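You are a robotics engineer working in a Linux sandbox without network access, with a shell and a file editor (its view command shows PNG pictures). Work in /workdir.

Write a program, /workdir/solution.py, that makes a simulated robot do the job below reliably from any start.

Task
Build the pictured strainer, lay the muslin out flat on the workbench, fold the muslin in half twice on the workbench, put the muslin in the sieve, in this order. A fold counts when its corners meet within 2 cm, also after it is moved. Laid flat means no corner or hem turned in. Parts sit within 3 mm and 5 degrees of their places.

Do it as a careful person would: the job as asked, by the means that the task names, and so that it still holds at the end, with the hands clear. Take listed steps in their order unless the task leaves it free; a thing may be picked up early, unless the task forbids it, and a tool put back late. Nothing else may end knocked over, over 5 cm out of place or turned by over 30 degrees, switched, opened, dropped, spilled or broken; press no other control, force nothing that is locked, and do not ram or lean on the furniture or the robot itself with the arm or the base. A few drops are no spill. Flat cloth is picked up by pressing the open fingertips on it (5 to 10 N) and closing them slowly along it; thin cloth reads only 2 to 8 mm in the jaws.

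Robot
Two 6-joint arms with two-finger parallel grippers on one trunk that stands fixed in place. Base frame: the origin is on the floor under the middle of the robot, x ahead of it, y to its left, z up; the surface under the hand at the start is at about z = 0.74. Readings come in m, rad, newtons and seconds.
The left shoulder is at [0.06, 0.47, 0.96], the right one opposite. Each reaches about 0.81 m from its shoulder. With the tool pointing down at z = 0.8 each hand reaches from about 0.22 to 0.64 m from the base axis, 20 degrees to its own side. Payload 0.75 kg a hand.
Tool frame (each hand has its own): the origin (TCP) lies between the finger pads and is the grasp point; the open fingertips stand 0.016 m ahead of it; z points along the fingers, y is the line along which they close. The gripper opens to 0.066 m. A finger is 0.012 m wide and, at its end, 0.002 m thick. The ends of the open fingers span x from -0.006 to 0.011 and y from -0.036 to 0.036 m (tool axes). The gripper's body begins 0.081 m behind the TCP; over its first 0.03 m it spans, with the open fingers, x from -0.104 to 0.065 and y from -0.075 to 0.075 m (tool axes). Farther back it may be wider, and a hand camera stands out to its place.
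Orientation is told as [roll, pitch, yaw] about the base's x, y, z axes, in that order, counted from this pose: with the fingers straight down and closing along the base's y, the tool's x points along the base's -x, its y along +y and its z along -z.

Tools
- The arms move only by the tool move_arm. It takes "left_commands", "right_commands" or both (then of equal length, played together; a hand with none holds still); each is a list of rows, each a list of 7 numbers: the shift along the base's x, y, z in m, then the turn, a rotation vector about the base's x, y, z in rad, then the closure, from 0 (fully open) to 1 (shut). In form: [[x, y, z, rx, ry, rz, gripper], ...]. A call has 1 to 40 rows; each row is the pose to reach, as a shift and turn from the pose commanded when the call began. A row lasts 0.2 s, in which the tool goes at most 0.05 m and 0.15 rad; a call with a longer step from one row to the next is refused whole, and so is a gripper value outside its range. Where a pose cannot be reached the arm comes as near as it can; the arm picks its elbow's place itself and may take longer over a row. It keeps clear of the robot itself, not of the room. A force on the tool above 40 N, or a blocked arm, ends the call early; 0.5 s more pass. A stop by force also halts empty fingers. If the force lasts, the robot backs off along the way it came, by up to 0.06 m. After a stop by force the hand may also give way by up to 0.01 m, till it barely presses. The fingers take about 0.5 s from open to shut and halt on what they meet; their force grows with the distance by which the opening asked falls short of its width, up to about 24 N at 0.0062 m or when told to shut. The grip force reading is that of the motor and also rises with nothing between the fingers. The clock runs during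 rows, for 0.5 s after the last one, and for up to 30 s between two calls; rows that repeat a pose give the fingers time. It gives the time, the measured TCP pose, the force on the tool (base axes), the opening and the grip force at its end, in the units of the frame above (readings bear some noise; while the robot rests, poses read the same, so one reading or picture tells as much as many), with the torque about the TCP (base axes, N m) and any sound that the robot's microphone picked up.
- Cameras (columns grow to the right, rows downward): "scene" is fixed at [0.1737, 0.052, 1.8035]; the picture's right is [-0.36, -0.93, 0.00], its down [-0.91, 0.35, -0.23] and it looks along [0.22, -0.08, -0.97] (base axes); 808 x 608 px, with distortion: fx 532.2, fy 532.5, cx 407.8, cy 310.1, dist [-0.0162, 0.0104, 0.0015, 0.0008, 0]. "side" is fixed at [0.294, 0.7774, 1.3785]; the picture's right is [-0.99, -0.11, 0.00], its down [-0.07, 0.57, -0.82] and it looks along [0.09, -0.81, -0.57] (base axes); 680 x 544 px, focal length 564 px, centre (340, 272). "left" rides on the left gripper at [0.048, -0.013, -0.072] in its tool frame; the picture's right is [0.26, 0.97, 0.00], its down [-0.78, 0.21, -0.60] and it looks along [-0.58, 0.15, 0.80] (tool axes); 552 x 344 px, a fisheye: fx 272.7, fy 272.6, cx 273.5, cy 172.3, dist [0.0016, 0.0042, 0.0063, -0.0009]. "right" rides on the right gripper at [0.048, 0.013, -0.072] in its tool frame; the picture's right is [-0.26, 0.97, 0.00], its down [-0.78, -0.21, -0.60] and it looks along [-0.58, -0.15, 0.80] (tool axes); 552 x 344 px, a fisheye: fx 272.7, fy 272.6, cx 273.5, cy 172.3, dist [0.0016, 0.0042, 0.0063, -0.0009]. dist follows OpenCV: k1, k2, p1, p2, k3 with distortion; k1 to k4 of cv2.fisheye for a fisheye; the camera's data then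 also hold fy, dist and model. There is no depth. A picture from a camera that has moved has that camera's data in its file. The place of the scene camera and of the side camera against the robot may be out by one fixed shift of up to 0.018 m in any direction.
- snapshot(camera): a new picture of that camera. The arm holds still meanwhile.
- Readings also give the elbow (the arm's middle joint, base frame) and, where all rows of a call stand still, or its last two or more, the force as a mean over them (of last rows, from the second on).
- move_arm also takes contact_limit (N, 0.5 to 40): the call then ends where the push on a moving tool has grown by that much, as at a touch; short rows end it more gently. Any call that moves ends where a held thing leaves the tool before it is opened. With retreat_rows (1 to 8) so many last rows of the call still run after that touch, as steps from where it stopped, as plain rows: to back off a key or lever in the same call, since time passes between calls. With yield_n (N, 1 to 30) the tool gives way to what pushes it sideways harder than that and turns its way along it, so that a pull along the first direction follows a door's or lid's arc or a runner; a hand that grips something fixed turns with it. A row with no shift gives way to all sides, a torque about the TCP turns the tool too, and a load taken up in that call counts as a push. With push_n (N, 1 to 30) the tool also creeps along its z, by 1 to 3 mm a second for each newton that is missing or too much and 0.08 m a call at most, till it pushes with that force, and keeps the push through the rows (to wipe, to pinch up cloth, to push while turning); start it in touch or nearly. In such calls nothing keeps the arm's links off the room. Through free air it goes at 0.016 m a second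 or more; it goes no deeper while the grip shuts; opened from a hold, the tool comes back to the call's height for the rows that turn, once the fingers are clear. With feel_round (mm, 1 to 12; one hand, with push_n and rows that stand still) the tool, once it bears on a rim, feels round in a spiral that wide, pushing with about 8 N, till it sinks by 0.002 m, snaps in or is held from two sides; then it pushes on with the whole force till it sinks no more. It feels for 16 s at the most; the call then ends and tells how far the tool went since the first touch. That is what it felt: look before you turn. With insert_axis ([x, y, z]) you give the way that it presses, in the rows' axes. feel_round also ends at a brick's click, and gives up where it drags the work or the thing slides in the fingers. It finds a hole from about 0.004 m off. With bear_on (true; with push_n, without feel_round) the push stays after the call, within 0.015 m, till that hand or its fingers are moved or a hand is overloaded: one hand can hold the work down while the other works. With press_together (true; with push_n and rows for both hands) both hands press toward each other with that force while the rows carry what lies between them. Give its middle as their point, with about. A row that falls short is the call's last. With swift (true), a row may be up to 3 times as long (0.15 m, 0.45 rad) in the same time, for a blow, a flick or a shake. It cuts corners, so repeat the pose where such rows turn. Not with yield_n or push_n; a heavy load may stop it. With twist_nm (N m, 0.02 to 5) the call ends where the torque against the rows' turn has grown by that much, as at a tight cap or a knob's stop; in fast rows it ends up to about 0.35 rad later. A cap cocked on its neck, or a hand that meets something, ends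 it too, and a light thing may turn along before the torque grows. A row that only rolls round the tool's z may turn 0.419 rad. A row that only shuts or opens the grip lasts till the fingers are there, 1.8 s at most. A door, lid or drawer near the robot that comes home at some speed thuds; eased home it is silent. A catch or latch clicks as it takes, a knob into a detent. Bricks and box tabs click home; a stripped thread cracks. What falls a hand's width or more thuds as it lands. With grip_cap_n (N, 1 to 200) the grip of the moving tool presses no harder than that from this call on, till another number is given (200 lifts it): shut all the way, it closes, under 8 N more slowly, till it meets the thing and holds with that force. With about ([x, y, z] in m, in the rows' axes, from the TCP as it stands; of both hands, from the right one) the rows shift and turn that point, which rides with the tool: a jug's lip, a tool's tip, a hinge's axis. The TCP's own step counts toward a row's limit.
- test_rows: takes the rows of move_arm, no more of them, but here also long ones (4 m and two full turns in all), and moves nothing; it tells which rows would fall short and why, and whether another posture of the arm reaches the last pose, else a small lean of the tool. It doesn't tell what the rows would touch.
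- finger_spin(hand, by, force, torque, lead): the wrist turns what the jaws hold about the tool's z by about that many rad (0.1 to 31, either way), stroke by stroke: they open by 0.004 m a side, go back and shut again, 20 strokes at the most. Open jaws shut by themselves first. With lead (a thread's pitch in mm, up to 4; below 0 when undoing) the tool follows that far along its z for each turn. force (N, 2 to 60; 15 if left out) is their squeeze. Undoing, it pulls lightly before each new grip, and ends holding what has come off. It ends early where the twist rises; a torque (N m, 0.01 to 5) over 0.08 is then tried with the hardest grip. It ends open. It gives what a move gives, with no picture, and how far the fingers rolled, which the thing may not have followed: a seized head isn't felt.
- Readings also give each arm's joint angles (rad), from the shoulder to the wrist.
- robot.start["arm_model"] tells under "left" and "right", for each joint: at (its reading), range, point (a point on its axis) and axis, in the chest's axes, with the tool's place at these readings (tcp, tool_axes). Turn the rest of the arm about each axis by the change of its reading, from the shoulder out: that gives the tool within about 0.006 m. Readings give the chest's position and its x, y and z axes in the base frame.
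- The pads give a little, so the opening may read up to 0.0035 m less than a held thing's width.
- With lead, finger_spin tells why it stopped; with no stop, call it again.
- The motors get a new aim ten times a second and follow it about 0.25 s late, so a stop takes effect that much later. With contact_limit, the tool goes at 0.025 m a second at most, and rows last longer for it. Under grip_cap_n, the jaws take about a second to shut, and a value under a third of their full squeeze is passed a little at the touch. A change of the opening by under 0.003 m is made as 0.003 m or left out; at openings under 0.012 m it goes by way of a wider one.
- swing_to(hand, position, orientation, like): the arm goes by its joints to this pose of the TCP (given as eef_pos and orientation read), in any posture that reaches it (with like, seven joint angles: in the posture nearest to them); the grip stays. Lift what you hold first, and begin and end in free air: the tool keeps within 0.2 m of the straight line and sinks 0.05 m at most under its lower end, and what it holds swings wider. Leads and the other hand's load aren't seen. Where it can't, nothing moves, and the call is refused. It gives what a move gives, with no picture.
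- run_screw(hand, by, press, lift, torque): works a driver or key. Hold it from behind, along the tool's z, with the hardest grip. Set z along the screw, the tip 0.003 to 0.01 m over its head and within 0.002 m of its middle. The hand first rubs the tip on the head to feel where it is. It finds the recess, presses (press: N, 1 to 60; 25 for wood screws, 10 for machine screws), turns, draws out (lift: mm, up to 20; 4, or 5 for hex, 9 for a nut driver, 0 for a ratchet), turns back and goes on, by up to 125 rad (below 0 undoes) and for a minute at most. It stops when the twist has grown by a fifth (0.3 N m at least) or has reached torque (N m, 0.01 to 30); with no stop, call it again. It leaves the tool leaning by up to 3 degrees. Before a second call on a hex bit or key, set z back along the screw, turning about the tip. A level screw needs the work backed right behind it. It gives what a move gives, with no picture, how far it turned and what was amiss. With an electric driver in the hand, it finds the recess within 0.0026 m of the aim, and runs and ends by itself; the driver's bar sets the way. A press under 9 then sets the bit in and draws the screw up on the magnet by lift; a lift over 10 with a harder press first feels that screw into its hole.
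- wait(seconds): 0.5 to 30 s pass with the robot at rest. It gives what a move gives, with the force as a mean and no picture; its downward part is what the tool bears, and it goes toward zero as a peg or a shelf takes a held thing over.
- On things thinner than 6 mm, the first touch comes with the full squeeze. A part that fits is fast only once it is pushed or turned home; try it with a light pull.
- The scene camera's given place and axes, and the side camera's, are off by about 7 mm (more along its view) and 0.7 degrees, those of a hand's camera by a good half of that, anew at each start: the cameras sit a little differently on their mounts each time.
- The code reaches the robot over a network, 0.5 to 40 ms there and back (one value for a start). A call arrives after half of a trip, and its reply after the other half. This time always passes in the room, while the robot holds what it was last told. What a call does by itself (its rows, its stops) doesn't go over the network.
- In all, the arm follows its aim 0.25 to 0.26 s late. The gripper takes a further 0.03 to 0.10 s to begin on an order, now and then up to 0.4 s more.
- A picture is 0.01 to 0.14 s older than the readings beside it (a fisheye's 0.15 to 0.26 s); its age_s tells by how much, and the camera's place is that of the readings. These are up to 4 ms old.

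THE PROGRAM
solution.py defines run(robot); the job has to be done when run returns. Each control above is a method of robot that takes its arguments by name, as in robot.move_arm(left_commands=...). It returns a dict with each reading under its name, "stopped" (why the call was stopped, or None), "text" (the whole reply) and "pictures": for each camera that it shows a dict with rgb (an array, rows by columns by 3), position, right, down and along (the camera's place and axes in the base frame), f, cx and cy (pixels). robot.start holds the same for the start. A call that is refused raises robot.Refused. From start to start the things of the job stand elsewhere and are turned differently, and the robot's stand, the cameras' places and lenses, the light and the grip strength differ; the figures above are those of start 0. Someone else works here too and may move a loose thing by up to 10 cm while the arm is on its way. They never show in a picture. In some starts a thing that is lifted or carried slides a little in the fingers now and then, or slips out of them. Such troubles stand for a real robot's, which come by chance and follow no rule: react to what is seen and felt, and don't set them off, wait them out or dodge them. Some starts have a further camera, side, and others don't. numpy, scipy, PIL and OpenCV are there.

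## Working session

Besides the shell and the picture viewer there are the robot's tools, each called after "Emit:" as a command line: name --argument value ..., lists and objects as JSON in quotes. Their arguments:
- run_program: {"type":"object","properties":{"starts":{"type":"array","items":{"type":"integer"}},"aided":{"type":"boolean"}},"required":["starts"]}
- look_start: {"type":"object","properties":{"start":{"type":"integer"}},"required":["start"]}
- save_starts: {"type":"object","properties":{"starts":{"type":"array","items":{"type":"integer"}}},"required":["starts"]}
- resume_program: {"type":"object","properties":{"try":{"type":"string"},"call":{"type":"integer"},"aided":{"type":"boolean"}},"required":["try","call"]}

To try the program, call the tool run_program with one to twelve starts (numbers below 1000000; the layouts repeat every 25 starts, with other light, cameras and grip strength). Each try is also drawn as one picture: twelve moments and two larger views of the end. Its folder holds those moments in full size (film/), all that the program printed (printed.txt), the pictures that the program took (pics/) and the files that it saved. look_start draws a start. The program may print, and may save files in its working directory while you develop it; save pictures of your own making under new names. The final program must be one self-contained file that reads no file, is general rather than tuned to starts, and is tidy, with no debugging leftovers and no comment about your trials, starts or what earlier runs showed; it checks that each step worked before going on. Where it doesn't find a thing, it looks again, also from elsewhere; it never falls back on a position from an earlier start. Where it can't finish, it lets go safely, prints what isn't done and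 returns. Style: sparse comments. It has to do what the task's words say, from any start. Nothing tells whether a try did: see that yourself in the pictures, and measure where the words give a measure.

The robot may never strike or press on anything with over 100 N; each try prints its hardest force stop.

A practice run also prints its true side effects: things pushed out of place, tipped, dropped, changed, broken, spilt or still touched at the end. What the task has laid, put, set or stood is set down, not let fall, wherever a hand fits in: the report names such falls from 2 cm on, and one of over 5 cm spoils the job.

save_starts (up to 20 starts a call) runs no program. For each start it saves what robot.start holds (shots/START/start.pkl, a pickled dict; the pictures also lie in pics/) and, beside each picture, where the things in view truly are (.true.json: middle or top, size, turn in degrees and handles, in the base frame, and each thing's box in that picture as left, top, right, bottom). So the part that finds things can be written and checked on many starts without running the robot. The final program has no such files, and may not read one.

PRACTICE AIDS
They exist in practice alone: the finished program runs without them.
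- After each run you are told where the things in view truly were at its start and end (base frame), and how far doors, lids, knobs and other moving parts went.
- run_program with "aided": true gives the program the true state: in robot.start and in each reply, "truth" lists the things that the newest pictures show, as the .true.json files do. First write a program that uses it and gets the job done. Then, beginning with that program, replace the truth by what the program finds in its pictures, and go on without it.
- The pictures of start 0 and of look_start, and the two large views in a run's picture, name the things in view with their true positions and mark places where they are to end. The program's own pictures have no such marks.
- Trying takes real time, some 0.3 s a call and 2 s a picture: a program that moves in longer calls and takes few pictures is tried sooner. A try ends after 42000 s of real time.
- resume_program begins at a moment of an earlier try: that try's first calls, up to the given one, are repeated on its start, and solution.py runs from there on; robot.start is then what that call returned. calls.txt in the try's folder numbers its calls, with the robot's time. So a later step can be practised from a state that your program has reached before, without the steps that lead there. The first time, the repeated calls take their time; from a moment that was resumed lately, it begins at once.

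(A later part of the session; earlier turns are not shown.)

```bash
cd /workdir; sed -n 420,874p src/fold.py
```

```text
            self.withdraw(self.right)

    def shove(self, middle, area, shift, turn, lead):
        """Slides and turns the cloth, pressing so far beside its middle that it follows as one piece; gives where points go."""
        def moved(p, t=1.0):
            return middle + t * turned(shift, (t - 1) * turn / 2) + turned(p - middle, t * turn)

        aside = GYRATION * area * turn / (norm(shift) + 1e-6)
        start = middle + turned(np.array([lead, -aside]), heading(shift) - turn / 2)
        gap = np.clip(np.sqrt(area) - 2 * abs(aside) - 0.05, 0.02, 0.064)
        self.slide([moved(start, t) for t in np.linspace(0, 1, 2 + int(abs(turn) / 0.2))], gap, turn + 1e-6)
        return moved

    @property
    def berth(self):
        return self.home + max(self.NEAR + 0.024 - self.local(self.home)[0], 0.004) * self.ahead

    def way_home(self, patch, box, anchor):
        """The shift of the cloth's middle and the turn that square it up, with a point of it at home."""
        turn = wrap(heading(self.ahead - self.leftward) - heading(box[2] - box[0]))
        goal = self.berth - max(self.local(self.berth + turned(patch.rim - anchor, turn))[:, 1].max() + 0.008 - self.EDGE, 0) * self.leftward
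        return goal + turned(patch.middle - anchor, turn) - patch.middle, turn

    def bring_home(self, patch, box):
        """Slides and turns the cloth till the box's first corner is at home; gives its new silhouette and box."""
        for _ in range(7):
            shift, turn = self.way_home(patch, box, patch.tips(box)[0].p)
            if norm(shift) < 0.01 and abs(turn) < 0.06:
                break
            step = turn / np.ceil(abs(turn) / 0.9 + 1e-6)
            least = GYRATION * np.sqrt(patch.area) * abs(step) / 0.37
            shifts = max(norm(shift) * (step == turn), least) * toward(heading(shift) + np.arange(24) * np.pi / 12).T
            u, w = self.local(patch.middle + shifts[:, None] + turned(patch.rim[::5] - patch.middle, step)).T
            crowding = np.maximum([w - self.EDGE, self.END - w, u - self.FAR, self.BRINK - 0.085 - u], 0).max((0, 1))
            self.shove(patch.middle, patch.area, shifts[np.argmin(norm(shifts - shift) + 4 * crowding)], step, 0.06 - 0.03 * abs(step))
            self.withdraw(self.right)
            patch = self.see('moved')
            box = patch.square(turned(unit(box[0] - box[2]), step))
            print('  moved', round(patch.area / SIDE ** 2, 2), mm(self.local(box[0]) - self.local(self.home)), round(np.degrees(self.way_home(patch, box, box[0])[1])))
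        return patch, box

    def turn(self, patch, box, first):
        """Brings another corner of the cloth home."""
        print('  turn', first)
        self.creased = np.roll(self.creased, -first)
        return self.bring_home(patch, np.roll(box, -first, 0))

    def iron(self, patch, box, depth):
        """Lets so much of the cloth hang over the bench's edge and draws it home by its far hem; that undoes tucks and pleats."""
        normal = unit((box[2:] - box[:2]).mean(0))
        hem, (shift, turn) = patch.tip(box[2:].mean(0), -normal).p, self.way_home(patch, box, box[0])
        length = np.percentile((hem - patch.rim) @ normal, 85)
        end = patch.middle + shift + turned(hem - 0.035 * normal - patch.middle, turn)
        first = shift + (self.BRINK + min(SIDE - 0.045, max(length - 0.025, SIDE - 0.075)) - 0.035 - self.local(end)[0]) * self.ahead
        start = hem - 0.035 * normal
        if norm(first) > 0.015:
            start = self.shove(patch.middle, patch.area, first, np.clip(turn, *np.array([-7, 7]) * norm(first)), 0.03)(start)
        out = min(self.BRINK + max(length - depth, 0.085) - 0.035, self.local(start)[0])
        self.slide([start, *self.world([[u, self.local(end)[1]] for u in (out, out, self.local(self.berth)[0] + SIDE - 0.035)])])

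    def edge_from_home(self, patch, box, hand):
        """The corners at the ends of the near or of the left side, if the hands can pinch them."""
        tips = patch.tips(box)
        corners = self.pair(tips[0], tips[hand], hand)
        return corners if self.local(np.array([tips[0].p, tips[hand].p]))[:, 0].min() > self.NEAR + 0.004 and self.can_pinch(corners) else None

    def flatten(self, first):
        """Works on the muslin until it lies flat; gives its near corners and its box.

        Corners that have been pinched tend to curl under, so they are kept on the side that is to be held."""
        spreads = itertools.chain(first, itertools.cycle(FOR_HEAP))
        tried, last, limit, turns = set(), np.inf, 0.011, 3
        while self.spent < 1:
            patch = self.see('state')
            box, share = patch.square(self.leftward - self.ahead), patch.area / SIDE ** 2
            faults = np.maximum(patch.flaws(box) - 0.005, [patch.bluntness(tip) for tip in patch.tips(box)])
            dev_state(self, patch, box, faults)
            near, smooth = faults[:2].max(), share > 0.9 and faults.max() < limit
            back = turns and min((0, 1, -1), key=lambda k: np.roll(self.creased, -k)[2:].sum())
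            corners = smooth and not back and self.edge_from_home(patch, box, 1)
            if corners:
                return corners, box
            if 0.02 < near < last - 0.008:
                tried &= {'turn'}
            last, limit = near, np.clip(limit + 0.001 * (faults.max() < 0.025), self.tolerance, self.tolerance + 0.0105)
            with contextlib.suppress(Slip):
                if smooth and back:
                    tried, turns = set(), turns - 1
                    self.turn(patch, box, back)
                elif smooth and 'home' not in tried:
                    tried.add('home')
                    self.bring_home(patch, box)
                elif share > 0.8 and np.sum(self.local(patch.rim)[:, 0] < self.NEAR + 0.002) > 25:
                    print('  pull')
                    self.shove(patch.middle, patch.area, 0.05 * self.ahead, 0.0, 0.07)
                elif share > 0.58 and near > 0.009 and 'iron' not in tried:
                    tried.add('iron')
                    print('  iron')
                    self.iron(patch, box, min(0.05 + 1.6 * near, 0.12))
                elif share < 0.64:
                    tried = set()
                    self.spread(*next(spreads))
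                elif limit < near < 0.025 and 'wipe' not in tried:
                    tried.add('wipe')
                    for tip, fault in zip(patch.tips(box), faults[:2]):
                        if fault > limit:
                            print('  wipe')
                            self.wipe(tip, WIPES[2:])
                elif share > 0.9 and max(faults.max(), limit) < 0.016:
                    limit = 0.016
                elif faults[2:].max() > limit and 'turn' not in tried:
                    tried = {'turn'}
                    self.turn(patch, box, -1 if faults[3] > faults[2] else 1)
                else:
                    tried = set()
                    self.relay(patch, box, faults)
            self.put_down()
        raise Failure('the muslin does not lie flat')

    def relay(self, patch, box, faults):
        """Lays the cloth out anew by its best side, which is first turned to be the near or the left one."""
        costs = faults - 0.012 * self.creased
        first, hand = min(itertools.product((0, 1, -1), (1, -1)), key=lambda way: costs[way[0]] + costs[sum(way)] + 0.012 * abs(way[0]))
        print('  relay', first, 'A' if hand > 0 else 'B')
        corners = not first and self.edge_from_home(patch, box, hand) or self.edge_from_home(*self.turn(patch, box, first), hand)
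        if not corners:
            return self.spread(*FOR_HEAP[0])
        self.creased = np.r_[1, 1, self.creased[[2, -hand]]]
        self.take_edge(corners)
        self.lay()

    def lay_half(self, runs, width):
        """Drapes the cloth until its lower half lies square and smooth on the bench; gives the corners of that half."""
        goal = self.berth + np.array([[0, 0], [width, 0], [width, 0.1], [0, 0.1]]) @ [-self.leftward, self.ahead]
        heights = SIDE - np.array([0.022, 0.016])
        for k in range(5):
            self.drape({arm: at(self.home - runs[arm] * self.leftward, h) for arm, h in zip(self.rig.arms, heights)})
            patch = self.silhouette(self.rig.look(None, 'half'), 0.003)
            if patch is None:
                raise Slip
            hem = patch.align(goal, 0.04, 0.04, (3, 0, 1))
            tips = [patch.confirm(Corner(p, unit(self.ahead - arm.side * self.leftward)), 0.03) for arm, p in zip(self.rig.arms, hem)]
            flaws = patch.flaws(hem + [[0], [0], [0.1], [0.1]] * unit(hem[3] - hem[0]), 0.07)[:2]
            leads = ([tip.p for tip in tips] - goal[:2]) @ self.ahead
            dev_half(self, tips, flaws, leads)
            if max(flaws.max(), np.ptp(leads), -leads.min(), self.local(tips[0].p)[1] - self.EDGE + 0.017) < 0.014 + 0.002 * k:
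                break
            heights -= np.clip(0.6 * leads, -0.02, 0.02)
        return dict(zip(self.rig.arms, tips)), unit(hem[[1, 3]] - hem[0])

    def slack(self, tip, spot, axes):
        """How far short of its spot the left hand is to stop, judged by the fold's place; cloth gathered at the pinch spreads out later."""
        patch = self.silhouette(self.rig.look(None, 'slack'), 0.005)
        along, away = axes @ ((patch.rim[patch.free] if patch else tip[None]) - tip).T
        fold = away[(np.abs(along - 0.055) < 0.04) & (away > 0.09)]
        to_go = (self.left.tip - at(spot, BENCH + 0.012)) @ at(axes[1], -0.6)
        print('  slack', len(fold), mm(np.median(fold)) if len(fold) else 0, mm([(self.left.tip[:2] - spot) @ axes[1], self.left.tip[2] - BENCH]), '#', len(LOG))
        return np.clip(0.9 * (SIDE / 2 - 0.007 + to_go / 2 - np.median(fold)), -0.002, 0.014) if len(fold) > 20 else 0.004

    def land(self, tips, axes, insets, span, early):
        """Brings the hands down near the lower half's corners, watching them; gives how far each was dragged along on the way."""
        seen = []
        for d, h in (0.03, 0.036), (0.011, 0.01), (0, 0):
            spots = {arm: tip.p + insets[arm] @ axes - early[arm] * (d / 0.03) ** 0.5 * axes[1] for arm, tip in tips.items()}
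            if not d:
                spots[self.left] += self.slack(tips[self.left].p, spots[self.left], axes) * axes[1]
            excess = max(norm(spots[self.left] - spots[self.right]) - span, 0) / 2 * axes[0]
            self.draw({arm: at(p + arm.side * excess, 0.012) for arm, p in spots.items()}, axes[1], [(d, h)], axes[1], 0.01 + 0.4 * d)
            for arm, tip in tips.items():
                near = self.close_up(arm, tip.p + 0.02 * tip.inward, 'land')
                tips[arm] = near.confirm(tip, 0.038 if d else 0.02, 0.35) if near else tip
            seen.append([tip.p @ axes[1] for tip in tips.values()])
        print('  land', *mm(np.diff(seen, axis=0)).T)
        return dict(zip(tips, np.subtract(seen[0], seen[-1])))

    def first_fold(self, corners, box):
        """Lifts the near edge, lays the lower half of the cloth down and sets the held corners on its corners."""
        self.take_edge(corners, box)
        runs, width = {arm: (grip.p - box[0]) @ unit(box[1] - box[0]) for arm, grip in self.grips.items()}, norm(box[1] - box[0])
        insets = {arm: np.array([runs[arm], self.grips[arm].depth]) / 2 + more
                  for arm, more in zip(self.rig.arms, ([-0.001, 0.008], [0.001 - width / 2, 0.001]))}
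        span, early = norm(self.left.tip - self.right.tip) + 0.004, dict.fromkeys(self.rig.arms, 0.005)
        for _ in range(3):
            dragged = [arm for arm, d in self.land(*self.lay_half(runs, width), insets, span, early).items() if d > 0.011]
            if not dragged:
                break
            early.update({arm: early[arm] + 0.007 for arm in dragged})
        dev_held(self)
        self.release(self.left, self.right)
        dev_tips(self, 'raw1')
        self.withdraw()

    def folded(self, size, first):
        """The cloth's silhouette and box, if it lies neatly folded to this size; a strip's right end has yet to be smoothed."""
        patch = self.see('folded', 0.005)
        box = patch.quad(first)
        misfit, flaws = norm(np.roll(box, -1, 0) - box) - size, patch.flaws(box)
        print('  folded', mm(misfit), mm(flaws))
        if size is STRIP:
            faults = np.r_[np.abs(misfit) - 0.002, flaws - 0.009, flaws[0] - 0.7 * flaws[1]]
        else:
            faults = np.r_[np.abs(misfit), flaws + 0.001]
        if faults.max() > self.tolerance:
            raise Slip
        return patch, box

    def second_fold(self):
        """Lays the right end of the strip over on its left end."""
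        arm = self.right
        for ways in (BOTH_LAYERS, BOTH_LAYERS[1:], BOTH_LAYERS[1:]):
            patch, box = self.folded(STRIP, self.leftward - self.ahead)
            along, normal = unit(box[1] - box[0]), turned(unit(box[2] - box[1]), np.pi / 2)
            self.take({arm: patch.tip(box[1] + 0.066 * unit(box[2] - box[1]), normal)}, ways, box)
            grip, p = self.grips[arm], self.grips[arm].p
            tilt = 0.85 * np.sign(toward(grip.yaw + grip.skew + np.pi / 2) @ along)
            grip.rock += tilt
            for step in (0.02, 0.044), (0.08, 0.044):
                self.draw({arm: at(p, 0.0)}, -along, [step], along, 0.015)
                dev_wings(self, 'raised', along)
            grip.rock -= tilt
            self.draw({arm: at(p, 0.0)}, -along, [(0.135, 0.032)], along, 0.015)
            dev_wings(self, 'rolled', along)
            vacated = box[1] + np.mgrid[0.015:0.05:0.002, 0.005:0.065:0.002].T @ unit(box[[0, 2]] - box[1])
            if self.cleared(self.rig.look(arm, 'rolled'), vacated, 0.1):
                break
            self.draw({arm: at(p, 0.0)}, -along, [(0.1, 0.042), (0.05, 0.048), (0, 0.012)], along, 0.015)
            self.put_down()
        else:
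            raise Slip
        spot = ((box[1] - p) @ along + 0.0045) * along + cross(along, p - box[1]) * unit(box[3] - box[0])
        seen, stub = self.silhouette(self.rig.look(None, 'stub'), 0.003), box[[0, 0, 3, 3]] + [[0], [0.1], [0.1], [0]] * along
        stub = seen.align(stub, 0.025, 0.04, (2, 3, 0)) if seen else stub
        print('  stub', mm(self.local(stub[0]) - self.local(box[0])))
        for d, h in (0.04, 0.016), (0.012, 0.014), (0, 0.012), (0, 0):
            self.draw({arm: at(stub[0] + spot, 0.02)}, along, [(d, h)], along, 0.01 + 0.4 * d)
            near = h and self.close_up(arm, stub[0] + spot, 'land')
            stub = near.align(stub, 0.015) if near else stub
        dev_wings(self, 'held2', along)
        self.release(arm)
        dev_tips(self, 'raw2')
        box = self.comb(stub[[0, 0, 3, 3]] + [[0], [SIDE / 2], [SIDE / 2], [0]] * unit(stub[1] - stub[0]))
        dev_tips(self, 'comb')
        box = self.smooth_packet(box)
        dev_tips(self, 'wiped')
        self.comb(box, 0.105)

    def see_packet(self, box, tag='packet'):
        self.withdraw(self.right)
        view = self.rig.look(None, tag)
        patch = self.silhouette(view, 0.005)
        for reach in (0.025, 0.01) if patch else ():
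            box = patch.align(box, reach, 0.1, (1, 2, 3))
        return view, box

    def comb(self, box, depth=0.09):
        """Lets the packet's loose corners hang over the bench's edge and draws them back, so that turned-in ones fall open."""
        turn = wrap(heading(self.ahead) - heading(box[2] - box[0]))
        if abs(turn) > 0.3:
            box = self.shove(box.mean(0), (SIDE / 2) ** 2, -0.025 * self.ahead - 0.035 * self.leftward, turn, 0.015)(box)
        box = self.see_packet(box, 'turned')[1]
        start, tip = box[2] + 0.055 * unit(box[0] - box[2]), self.local(box[0])[0]
        self.slide([start + (u - tip) * self.ahead for u in (tip, *[self.BRINK - depth] * 3, self.BRINK + 0.03)])
        return self.see_packet(box + (self.BRINK + 0.03 - tip) * self.ahead, 'combed')[1]

    def smooth_packet(self, box):
        """Strokes the upper half out to its two loose corners; one that is flipped back shows by its shadow."""
        for k in range(4):
            view, box = self.see_packet(box)
            along, away = axes = unit(box[[1, 3]] - box[0])
            places = box[0] + np.mgrid[0:SIDE / 2:0.001, 0:SIDE / 2:0.001].T @ axes
            light = ndimage.gaussian_filter(sample(np.float32(view.rgb).mean(-1), view.project(at(places, BENCH + 0.006))), 1.5)
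            shade = (light < 0.92 * ndimage.grey_closing(light, 21))[:, 22:110]
            near, far = shade[16:60].sum() > 300, shade[70:122].sum() > 350
            print('  shade', shade[16:60].sum(), shade[70:122].sum(), '#', view.number)
            if k == 2 or (k and not near and not far):
                return box
            if far:
                self.wipe(Corner(box[3], turned(-away, 0.55)), WIPES)
            if near or not k:
                self.wipe(Corner(box[0] + 0.008 * away, turned(along, 0.45)), WIPES)

    def wipe(self, corner, strokes):
        """Pins the cloth with one finger and strokes it toward a corner with the other."""
        for how in [how for how in strokes if self.can_pinch({self.right: corner}, how)]:
            grasps = self.grasps({self.right: corner}, how)
            self.visit({arm: shifted(T, 0.045 * UP) for arm, (T, e) in grasps.items()}, grip=0.8)
            self.stroke(grasps, how, np.linspace(0.013, how.gap, 7), 0.045)

    def plan_scoop(self, w):
        """The best way to scoop under a hem that crosses the bench's edge at w."""
        arm, angles = self.left, np.mgrid[0.1:0.91:0.1, 0.52:0.95:0.07, 0:0.65:0.08].reshape(3, -1).T
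        scoops = sorted((Scoop(arm, self.world([self.BRINK, w - 0.01]), self.ahead, *a) for a in angles), key=lambda scoop: scoop.cost)
        for spare, scoop in itertools.product((0.003, -0.002, -0.007), scoops):
            outer, inner = self.world([[self.BRINK - scoop.out - spare, w + d] for d in (0.016, -scoop.under)])
            poses = scoop.way_out(*self.lookout(w))[::-1]
            poses += [scoop.pose(outer, -scoop.dip), scoop.pose(inner, -scoop.dip), scoop.pose(inner - 0.01 * self.leftward, 0.006, 0)]
            body = np.vstack([apply(T, HAND_CORNERS[16:]) for T in poses[-3:]])
            if (body[:, 0].min() > 0.11 and np.all((body[:, 2] > BENCH + 0.011) | (self.local(body)[:, 0] < self.BRINK - 0.012))
                    and np.all(scoop.q - arm.errors > LOW + 0.05) and scoop.q[3] + scoop.q[5] < 0
                    and min(gap_to(T, self.hands.obstacles) for T in poses) > 0.002 and dev_count() and self.rig.allows(arm, poses)):
                print('  stance', spare, scoop.angles, mm([scoop.out, scoop.dip, scoop.under]), scoop.q[3:].round(2), DEV.pop('count', 0))
                return scoop
        raise Failure('there is no room to pick the folded muslin up')

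    def lookout(self, w):
        """Where the left hand sees the bench's edge at w from, and a place above that."""
        return at(self.world([self.BRINK - 0.006, w + 0.05]), 0.03), at(self.world([self.BRINK + 0.015, w + 0.03]), 0.1)

    def see_brink(self, w):
        """Where the left hand's camera has a hem that crosses the bench's edge near w."""
        view, (u, v) = self.rig.look(self.left, 'brink'), np.mgrid[0.002:0.008:0.0005, 0.03:-0.06:-0.0005]
        cloth = sample(np.float32(creamy(view)), view.project(at(self.world(np.stack([self.BRINK + u, w + v], -1)), BENCH + 0.001)))
        hem = np.argmax(np.cumsum(0.5 - cloth.mean(0)))
        print('  brink', mm(v[0, hem]), '#', view.number)
        return np.array([self.BRINK, w + v[0, hem]]) if 16 < hem < 110 else None

    def jut(self, box, goal):
        """Slides the packet till its loose corners jut over the bench's edge, pressing so far off its middle that they come to lead."""
        for _ in range(4):
            turn = wrap(Scoop.ASKEW + heading(self.ahead - self.leftward) - heading(box[2] - box[0]))
            turn = np.clip(turn, *np.array([-8, 8]) * norm(goal - box[0]))
            moved = self.shove(box.mean(0), (SIDE / 2) ** 2, goal - turned(box[0] - box.mean(0), turn) - box.mean(0), turn, 0.015)
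            box = self.see_packet(moved(box), 'jut')[1]
            dev_jut(self, box[0], goal, box)
            if np.all(np.abs(self.local(box[0]) - self.local(goal)) < [0.004, 0.01]):
                break
        return box

    def pick_up(self):
        w = min(self.local(self.home)[1], self.EDGE - 0.048)
        scoop = self.stance = self.stance or self.plan_scoop(w)
        partial = 0
        for thickest in 0.0055, 0.007, 0.01, 0.01:
            patch, box = self.folded(PACKET, 0.3 * self.leftward - self.ahead)
            box = self.jut(patch.align(box, 0.01, 0.1, (1, 2, 3)), self.world([self.BRINK - scoop.jut, w - scoop.jut * scoop.ASKEW]))
            way_out = scoop.way_out(*self.lookout(w))
            self.visit({self.left: way_out[-1]}, grip=0.0)
            self.rig.play({self.left: way_out[::-1]})
            spot = self.see_brink(w)
            held, whole = (False, False) if spot is None else self.scoop(scoop, spot, unit(box[2] - box[0]), thickest)
            if whole:
                return
            self.rig.play({self.left: way_out})
            self.withdraw(self.left)
            self.slide([box.mean(0) + d * self.ahead for d in (0.015, 0.085)])
            self.withdraw(self.right)
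            dev_tips(self, 'back')
            partial += held
            if partial > 1:
                break
        raise Slip

    def scoop(self, scoop, spot, inward, thickest):
        """Takes the loose corners by their faces, with one finger passing under them.

        Tells whether they were held without bunching, and whether no layer stayed behind; otherwise it has let go again."""
        arm, out, dip, under = self.left, scoop.out, scoop.dip, scoop.under
        track = [(out, -0.03, 0.015, GAPE)] + [(out, -0.012, h, GAPE) for h in (0.003, -0.012, -dip)]
        track += [(out - 0.005, d, -dip, GAPE) for d in np.linspace(-0.003, under, 3)]
        track += [(out - 0.005 * (1 - t), under + 0.01 * t, (dip + 0.009) * t - dip, GAPE - 0.034 * t) for t in np.linspace(0, 1, 6)]
        track += [(*track[-1][:3], gap) for gap in (0.026, 0.02, 0.013, 0.006, 0, 0, 0)]
        poses = [scoop.pose(self.world(spot - [u, d]), h, gap) for u, d, h, gap in track]
        self.rig.play({arm: poses[:7]}, gain=0, dogged=True)
        dev_low(self, spot)
        self.rig.play({arm: poses[7:]}, {arm: [1 - row[3] / GAPE for row in track[7:]]}, gain=0, dogged=True)
        dev_scooped(self)
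        self.grips[arm] = grip = Grip(arm, arm.pose, arm.tip[:2], -unit(arm.pose[:2, 1]), inward, scoop.BITE)
        lift = [scoop.pose(grip.p + t * t * 0.04 * inward, 0.009 + t * 0.041, 0.0) for t in (0.25, 0.5, 0.75, 1)]
        self.rig.play({arm: lift + lift[-1:]}, gain=0, dogged=True)
        beneath = self.world(spot + np.mgrid[0.003:0.013:0.001, -0.035:-0.005:0.001].T)
        held = self.holds(arm, most=thickest)
        if held and arm.width > 0.003 - 0.1 * self.tolerance and self.cleared(self.rig.look(arm, 'lifted'), beneath, 0.5):
            self.rig.play({arm: scoop.way_out(at(grip.p + 0.04 * inward, 0.05), at(grip.p + 0.05 * inward, 0.13), 0.0)})
            return True, True
        self.rig.play({arm: lift[::-1] + poses[-1:]}, gain=0, dogged=True)
        self.rig.play({arm: [poses[k] for k in (12, 12, 11, 1, 0)]}, {arm: [0.3] * 5}, gain=0, dogged=True)
        return held, False

    def carry(self):
        """Lifts the packet by its loose corners and lays it in the sieve, with the hand slanting as it did when it took them."""
        arm, length, mesh = self.left, SIDE / np.sqrt(2) - 0.028, SEAT + MESH - BENCH
        way = unit(self.ahead - self.leftward)
        way = max(unit(np.array(CORNERS) @ self.job.stand[:2, :2].T), key=lambda d: d @ way)
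        self.draw({arm: at(arm.tip, 0.0)}, way, [(0.01, length), (0, mesh + length + 0.06)], None, 0.025)
        dev_tips(self, 'up')
        self.grips[arm].face(way)
        end = at(self.job.stand[:2, 3] - (length / 2 - 0.026) * way - 0.006 * turned(way, np.pi / 2) - 0.01 * self.leftward - 0.015 * self.ahead, mesh)
        self.draw({arm: end}, way, [(length + 0.012, length + 0.06), (length + 0.012, length + 0.02)])
        side(self.rig, 'hang')
        self.draw({arm: end}, way, [(length + 0.008, length), (length - 0.02, length - 0.012), (0.35 * length, 0.5 * length), (0.008, 0.035)], way, 0.02)
        e, down = at(-unit(arm.pose[:2, 1]), 0.0), end + (BENCH + 0.01) * UP - arm.tip
        T = shifted(rocked(arm.pose, e, np.arcsin(-arm.pose[2, 1]) - 0.6), down)
        self.rig.go(arm, T, step=0.012)
        self.rig.look(arm, 'laid')
        dev_tips(self, 'down')
        track = np.array([(0, 0), (0, 0), (10, 2), (22, 8), (32, 18), (36, 50)]) / 1000
        self.rig.play({arm: [shifted(T, h * UP - d * e - 0.01 * T[:3, 1]) for d, h in track]}, {arm: [1 - 0.02 / GAPE] * len(track)}, gain=0, dogged=True)

    def over_sieve(self):
        """The square millimetres of the sieve that the muslin covers, counted from the sieve's middle."""
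        view, grid = self.rig.look(None, 'final'), np.mgrid[-0.13:0.13:0.001, -0.13:0.13:0.001].T
        cloth = sample(creamy(view), view.project(at(apply(self.job.stand, at(grid, 0.0)), SEAT + MESH + 0.01)))
        mask = largest((cloth > 0.97) & (np.abs(grid).max(-1) < SIEVE))
        return np.zeros((0, 2)) if mask is None else grid[mask]

    def in_sieve(self):
        """Whether the packet lies inside the sieve's rim, still folded."""
        cells = self.over_sieve()
        share, on_rim = len(cells) * 4e-6 / SIDE ** 2, np.sum(np.abs(cells).max(-1) > SIEVE - 0.002)
        print('  in sieve', round(share, 2), on_rim)
        return 0.92 < share < 1.1 and on_rim < 80

    def fetch(self):
        """Takes the muslin back to the bench if it is in the sieve."""
        arm = self.left
        for how in TOP_LAYER[1:] * 2:
            cells = self.over_sieve()
            if len(cells) < 3000:
                return
            spot = apply(self.job.stand, at(np.clip(np.median(cells, 0), -0.06, 0.06), 0.0))[:2]
            T = self.hands.stances({arm: self.wish(arm, spot, SEAT + MESH - BENCH, lean=0.0, level=True)})[arm]
            self.grips[arm], e = Grip(arm, T, spot, T[:2, 1], T[:2, 1], how.inner), T[:3, 1]
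            self.visit({arm: shifted(T, 0.08 * UP)}, grip=0.3)
            self.stroke({arm: (shifted(T, how.gap / 2 * e), e)}, how, np.linspace(how.gap, 0, 7), 0.03)
            print('  fetch', round(arm.width * 1000, 1))
            with contextlib.suppress(Slip):
                self.hoist({arm: at(spot, 0.4)})
            self.put_down()

    def work(self):
        """Flattens, folds and stows the muslin; begins again wherever it has come out untidy."""
        self.make_room()
        self.withdraw()
        first = []
        while self.spent < 1:
            self.job.done = 1
            try:
                corners, box = self.flatten(first)
                self.job.done, first = 2, FOR_STRIP
                self.first_fold(corners, box)
                self.second_fold()
                dev_tips(self, 'fold2')
                self.job.done, first = 3, FOR_PACKET
                self.follow_strainer()
                self.pick_up()
                self.carry()
                self.withdraw()
                dev_tips(self, 'end')
                if self.in_sieve() and dev_enough(self):
                    return
            except Slip:
                self.put_down()
            self.fetch()
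            self.follow_strainer()
        raise Failure('the muslin keeps coming undone')
```

```bash
cd /workdir; cat src/dev.py src/main.py
```

```text
import pickle, os
np.set_printoptions(linewidth=200, suppress=True, precision=4)
LOG=[]
KNOWN={}
def print(*a):
    with open('log.txt','a') as f: f.write(' '.join(str(x) for x in a)+'\n')
def note_truth(T):
    legs=[t for t in T if t['name']=='bamboo leg']
    if legs: KNOWN['legs']=legs
    KNOWN.update({t['name']:t for t in T[::-1]})
_look=Rig.look
def look(self,arm=None,tag=''):
    name=arm.name if arm else 'scene'
    r=self.robot.snapshot(camera=name);T=r.get('truth') or []
    if not KNOWN: note_truth(self.robot.start.get('truth') or [])
    note_truth(T)
    view=View(r['pictures'][name])
    if arm: view.pose=arm.pose@arm.mount
    elif self.scene_pose is not None: view.pose=self.scene_pose
    import sys
    tag=tag or sys._getframe(1).f_code.co_name
    LOG.append(1);view.number=len(LOG);view.truth=T
    state={a.name:dict(pose=a.pose,q=a.q,errors=a.errors,mount=a.mount,width=a.width) for a in self.arms}
    pickle.dump((name,tag,dict(r['pictures'][name],pose=view.pose,state=state,calls=CALLS[0]),T),open('snap%03d.pkl'%len(LOG),'wb'))
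    return view
Rig.look=look
def side(rig,tag=''):
    try: r=rig.robot.snapshot(camera='side')
    except rig.robot.Refused: return
    LOG.append(1);pickle.dump(('side',tag,r['pictures']['side'],r.get('truth') or []),open('snap%03d.pkl'%len(LOG),'wb'))
CALLS=[0]
_take=Rig.take
def take(self,reply):
    self.clock=reply['clock']
    import re,sys
    where=[]
    fr=sys._getframe(1)
    while fr: where.append(fr.f_code.co_name);fr=fr.f_back
    where='<'.join(w for w in where if w not in('send','play','move','go','travel','run','<module>'))[:28]
    if reply['stopped']: print('   STOP',round(reply['clock'],1),where,reply['stopped'][8:52])
    for m in re.findall(r'(\w+) hand out of reach[^(]*\(([^)]*)',reply['text']): 
        if reply['clock']>DEV.get('short',0)+3: print('   SHORT',round(reply['clock'],1),where,m[0],m[1][:30])
        DEV['short']=reply['clock']
    return _take(self,reply)
Rig.take=take
def save_state(job,name='state.pkl'):
    pickle.dump(dict(arms={a.name:(a.errors,a.mount,a.nominal) for a in job.rig.arms},scene=job.rig.scene_pose,stand=job.stand,board=job.board,known=KNOWN),open(name,'wb'))
def load_state(job,name):
    d=pickle.load(open(name,'rb'))
    for a in job.rig.arms: a.errors,a.mount,a.nominal=d['arms'][a.name]
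    job.rig.scene_pose,job.stand,job.board=d['scene'],d['stand'],d['board'];KNOWN.update(d['known'])
def true_stand():
    s=KNOWN['drip stand'];return level([*s['centre'][:2],np.radians(s['yaw']+90)],BOARD)
def dev_leg(b,view,corner):
    if 'legs' not in KNOWN: return ''
    S=true_stand();want=np.array([corner[0]*.0875,corner[1]*.0875,SOCKET_FLOOR+LEG/2])
    d,t=min(((apply(inv(S),t['centre'])-want,t['tilt']) for t in KNOWN['legs']),key=lambda x:norm(x[0]))
    return 'TRUE',(d*1000).round(1),t
def dev_sieve(b,view):
    t=[t for t in view.truth if t['name']=='sieve' and 'centre' in t]
    if not t: return ''
    t=t[0];S=true_stand()
    return 'TRUE',(apply(inv(S),t['centre'])*1000).round(1),t['tilt'],wrap(t['yaw']-KNOWN['drip stand']['yaw'],90),t['foot_top_z']

def start_no():
    import re
    return int(re.search(r'start(\d+)',os.getcwd())[1])
def quick(job):
    name=f'/workdir/states/{start_no()}.pkl'
    if os.path.exists(name): load_state(job,name);job.park()
    else: job.calibrate();save_state(job)
def mus():
    m=KNOWN['muslin'];return np.array(m['own_corners']),m.get('lies_open')
def true_corners(f):
    G=f.job.stand@inv(true_stand());c=apply(G,mus()[0]);c[:,2]=mus()[0][:,2];return c
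def try_build(job):
    job.calibrate();save_state(job)
    b=Builder(job)
    try: b.legs();b.sieve()
    except Failure as e:
        print('FAIL',e);job.rig.jaws({a:0.06 for a in job.rig.arms});job.park()
    save_state(job,'built.pkl')
    print('end',job.rig.clock)
def mm(x): return np.round(np.asarray(x)*1000).astype(int)

import itertools
DEV={}
def ordered(f,box):
    c=true_corners(f);ways=[np.roll(c[::d],k,0) for d in (1,-1) for k in range(4)]
    return min(ways,key=lambda x:np.sum(np.minimum(norm(x[:,:2]-box),.15)))
def dev_pinch(f,grasps,how):
    for arm in grasps: f.rig.look(arm,'pinched')
    c=true_corners(f);name=[n+str(w.index(how)) for n,w in (('H',AT_HEM),('T',TOP_LAYER),('B',BOTH_LAYERS)) if how in w][0]
    print('  pinch',name,*[f'{a.name[0]}{a.width*1000:.1f} t{np.sort(mm(norm(c-a.tip)))[0]} s{np.degrees(f.grips[a].skew):.0f}' for a,(T,e) in grasps.items()],'#',len(LOG))
def dev_hang(f):
    f.rig.look(None,'hang');side(f.rig,'hang');c=true_corners(f);out=[]
    for a in f.rig.arms:
        i=np.argmin(norm(c-a.tip));b=min([(i+1)%4,(i-1)%4],key=lambda m:c[m,2]);out.append(norm(c[b]-a.tip))
    print('  hang',mm(out),'f',*[round(float(np.dot(a.force[:2],f.leftward))) for a in f.rig.arms])
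def dev_state(f,patch,box,flaws):
    if f.rig.clock>DEV.get('limit',1e9)-50: raise Failure('time')
    if patch.area<.5*SIDE**2: return print('state',round(f.rig.clock),mus()[1],'#',len(LOG))
    c=ordered(f,box);d=norm(c[:,:2]-box-.004*unit(box.mean(0)-box))
    print('state',round(f.rig.clock),mus()[1],*[f'{mm(x)}/{mm(y)}z{mm(p[2]-BENCH)}' for x,y,p in zip(flaws,d,c)],'at',mm(f.local(box[0])-f.local(f.home)),'#',len(LOG))
def dev_half(f,tips,flaws,leads):
    c=true_corners(f);low=c[np.argsort(c[:,2])[:2]];low=low[np.argsort(-low[:,1])];p=np.array([t.p for t in tips])
    print('  half',mm(flaws),'lead',mm(leads),'w',mm(f.local(p[0])-f.local(f.home))[1],'off',mm(f.local(low[:,:2])-f.local(p)).ravel(),'#',len(LOG))
    DEV['low']=[int(np.argmin(norm(c-p))) for p in low]
def dev_save(job): save_state(job)
def dev_tips(f,tag):
    _tips(f,tag)
    if f.rig.clock>DEV.get('limit',1e9) and tag in('raw1','raw2','comb','wiped','back'): raise Failure('time')
def _tips(f,tag):
    f.rig.look(None,tag);c=true_corners(f);a,b=DEV.get('low',(0,1));d=(b-a)%4;c=c[[a,(a-d)%4,(b+d)%4,b]];loc=f.local(c[:,:2])
    if tag.endswith('1'): print(tag.upper(),round(f.rig.clock),'L',mm(loc[1]-loc[0]),'R',mm(loc[2]-loc[3]),'z',mm(c[:,2]-BENCH),'#',len(LOG))
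    else: print(tag.upper(),round(f.rig.clock),mm(loc[0]-f.local(f.home if tag!='end' else f.job.stand[:2,3])),*mm(loc[1:]-loc[0]),'z',mm(c[:,2]-BENCH),'gap',mm(norm(loc[:,None]-loc).max()),mm(norm(c[:,None]-c).max()),'#',len(LOG))
def trace_build(*a):
    with open('build.txt','a') as f: f.write(' '.join(str(x) for x in a)+'\n')
def resumed(robot,run='031'):
    old=pickle.load(open(f'/workdir/shots/{start_no()%25}/start.pkl','rb'))
    robot.start['pictures']=old['pictures']
    for k in old: robot.start.setdefault(k,old[k])
    job=Job(robot);load_state(job,f'/workdir/runs/{run}_start{start_no()}/built.pkl')
    f=Folder(job);job.rig.clock=0
    f.follow_strainer();f.home=f.choose_home();f.withdraw()
    return f
def measure(f,xy):
    arm=f.right;T=f.hands.stances({arm:f.wish(arm,xy,0.0)})[arm];f.visit({arm:shifted(T,0.03*UP)},grip=0.9);f.rig.go(arm,shifted(T,0.008*UP),step=0.015);z=[]
    for n in (5,15):
        f.rig.play({arm:[T]*3},forces={arm:[-0.7*n*UP,-n*UP,-n*UP]},dogged=True);z.append(round((arm.tip[2]-BENCH)*1000,1))
    f.rig.go(arm,shifted(T,0.03*UP),step=0.015,gain=0);return [float(x) for x in z]

def dev_held(f):
    c=true_corners(f);B=f.bench[:3,:3]
    print('  held',*[a.name[0]+' '+' '.join(str(mm((p-a.tip)@B)) for p in c[np.argsort(c[:,2])] if norm(p-a.tip)<.07) for a in f.rig.arms])
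def dev_inspect(f,box,ks,tag):
    ends={arm:Corner(box[k],unit(box.mean(0)-box[k] if len(ks)<2 else unit(box[k-1]-box[k])+unit(box[k-3]-box[k])),slant=arm.side*np.pi/4*(len(ks)>1)) for arm,k in ks.items()}
    if not f.can_pinch(ends): return print('  no inspect')
    f.visit({arm:shifted(T,0.04*UP-0.02*at(T[:2,2],0.0)-0.017*e) for arm,(T,e) in f.grasps(ends,AT_HEM[0]).items()},grip=0.0)
    for arm in ends: f.rig.look(arm,tag)
    f.withdraw(*ends)
def layers(f):
    c=true_corners(f);a,b=DEV.get('low',(0,1));d=(b-a)%4;return c[[a,(a-d)%4,(b+d)%4,b]]
def dev_low(f,spot):
    a=f.left;f.rig.look(a,'low');p=apply(a.pose,[0,a.width/2,TIP]);print('  low',mm([*(f.local(p[:2])-spot),p[2]-BENCH]),'tips',*[mm([*(f.local(c[:2])-spot),c[2]-BENCH]) for c in layers(f)])
def dev_scooped(f):
    a=f.left;f.rig.look(a,'pinched')
    print('  scooped',round(a.width*1000,1),*[mm((p-a.tip)@a.pose[:3,:3]) for p in layers(f)],'#',len(LOG))
def dev_jut(f,tip,goal,box):
    print('  jutted',mm(f.local(tip)-f.local(goal)),'true',mm(f.local(layers(f)[0,:2])-f.local(goal)),round(np.degrees(heading(box[1]-box[0])-heading(-f.leftward))),'#',len(LOG))
def endgame(f):
    f.second_fold();dev_tips(f,'fold2')
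    f.pick_up();f.carry();f.rig.look(f.left,'inspect3');f.withdraw();dev_tips(f,'end');print('DONE',f.in_sieve())
    trace_build('  end', dev_sieve(None, f.rig.look()), [dev_leg(None, None, c)[1:] for c in CORNERS])
def from_strip(robot,run):
    f=resumed(robot,run);c=true_corners(f);o=np.argsort(-c[:,1]);a=min(o[:2],key=lambda k:c[k,2]);DEV['low']=[a,[k for k in o[2:] if (k-a)%2][0]]
    dev_tips(f,'fold1');return f
def dev_count():
    DEV['count']=DEV.get('count',0)+1;return True
def failed(e):
    import traceback;print('FAIL',repr(e),[(x.name,x.lineno) for x in traceback.extract_tb(e.__traceback__)])

report=print
def dev_begin(w):
    if isinstance(w,Folder):
        save_state(w.job,'built.pkl');print('built',round(w.rig.clock),'home',mm(w.local(w.home)));DEV['limit']=w.rig.clock+LIMIT
def dev_end(job):
    print('DONE',round(job.rig.clock));trace_build('  end', dev_sieve(None, job.rig.look()), [dev_leg(None, None, c)[1:] for c in CORNERS])
LIMIT=1400
def dev_enough(f):
    print('ACCEPT',round(f.rig.clock));return True

def _slip(self):
    import sys;print('  SLIP',sys._getframe(1).f_code.co_name)
Slip.__init__=_slip

VARS={}
def var(name,default):
    return VARS.get(name,default)
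def dev_wings(f,tag,along):
    a=f.right;f.rig.look(a,tag);f.rig.look(None,tag);c=layers(f)
    print('  '+tag,round(a.width*1000,1),'tilt',round(yaw_and_tilt(a.pose)[1]@along,2),*[mm([*(f.local(p[:2])-f.local(a.tip[:2])),p[2]-BENCH]) for p in c[2:]],'#',len(LOG))

def rays(self, pixels):
    seen = (np.asarray(pixels, float) - self.c) / self.f
    if self.fisheye:
        r = np.maximum(norm(seen), 1e-9)
        angle = r
        for _ in range(6):
            angle = r / self._gain(angle)
        q = np.concatenate([seen * (np.sin(angle) / r)[..., None], np.cos(angle)[..., None]], -1)
    else:
        xy = seen
        for _ in range(6):
            xy = xy + seen - self._bend(xy)
        q = unit(at(xy, 1.0))
    return q @ self.pose[:3, :3].T

def ground(self, pixels, z):
    d = self.rays(pixels)
    return self.eye + d * ((z - self.eye[2]) / np.minimum(d[..., 2], -1e-3))[..., None]
View.rays,View.ground=rays,ground


STEPS = ['building the strainer', 'laying the muslin out flat', 'folding it in half twice', 'putting it in the sieve']


def run(robot):
    job, worker = Job(robot), None
    try:
        for kind in Builder, Folder:
            worker = kind(job)
            dev_begin(worker)
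            worker.work()
    except Exception as trouble:
        failed(trouble)
        report(f"Not done: {', '.join(STEPS[job.done:])} ({trouble}).")
        for step in ([worker.put_down] if worker else []) + [job.park]:
                step()
    dev_end(job)
```

```bash
cd /workdir; ls runs | head -80; ls runs/087_start200 | head -20; cat runs/087_start200/printed.txt | head; cat gaps.py
```

```text
003_start0
004_start0
004_start3
004_start4
004_start7
005_start0
005_start3
005_start4
005_start7
006_start0
006_start10
006_start12
007_start1
007_start19
008_start0
008_start2
008_start3
008_start7
009_start0
009_start3
010_start0
010_start3
011_start0
011_start3
012_start3
013_start0
013_start1
013_start11
013_start14
013_start16
013_start2
013_start20
013_start22
013_start3
013_start5
013_start7
013_start9
014_start11
014_start2
014_start20
014_start5
015_start22
015_start47
015_start72
015_start97
016_start11
016_start2
016_start20
016_start5
017_start0
017_start1
017_start2
017_start3
018_start1
018_start10
018_start14
018_start16
018_start4
018_start6
018_start8
018_start9
019_start8
020_start8
021_start20
022_start11
022_start13
022_start16
022_start21
022_start24
022_start4
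022_start5
022_start8
023_start0
024_start11
024_start14
024_start16
024_start2
024_start20
024_start5
025_start0
calls.txt
film
film.png
pics
printed.txt
solution.py
import numpy as np,sys,json
def show(C):
    for s,c in C.items():
        c=np.array(c)*1000;d=c[:,None]-c
        g2=np.linalg.norm(d[...,:2],axis=-1);g3=np.linalg.norm(d,axis=-1)
        print(s,'all 2D %.0f 3D %.0f'%(g2.max(),g3.max()),'adjacent',[round(g3[i,(i+1)%4]) for i in range(4)])
if __name__=='__main__': show(eval(sys.stdin.read()))
```

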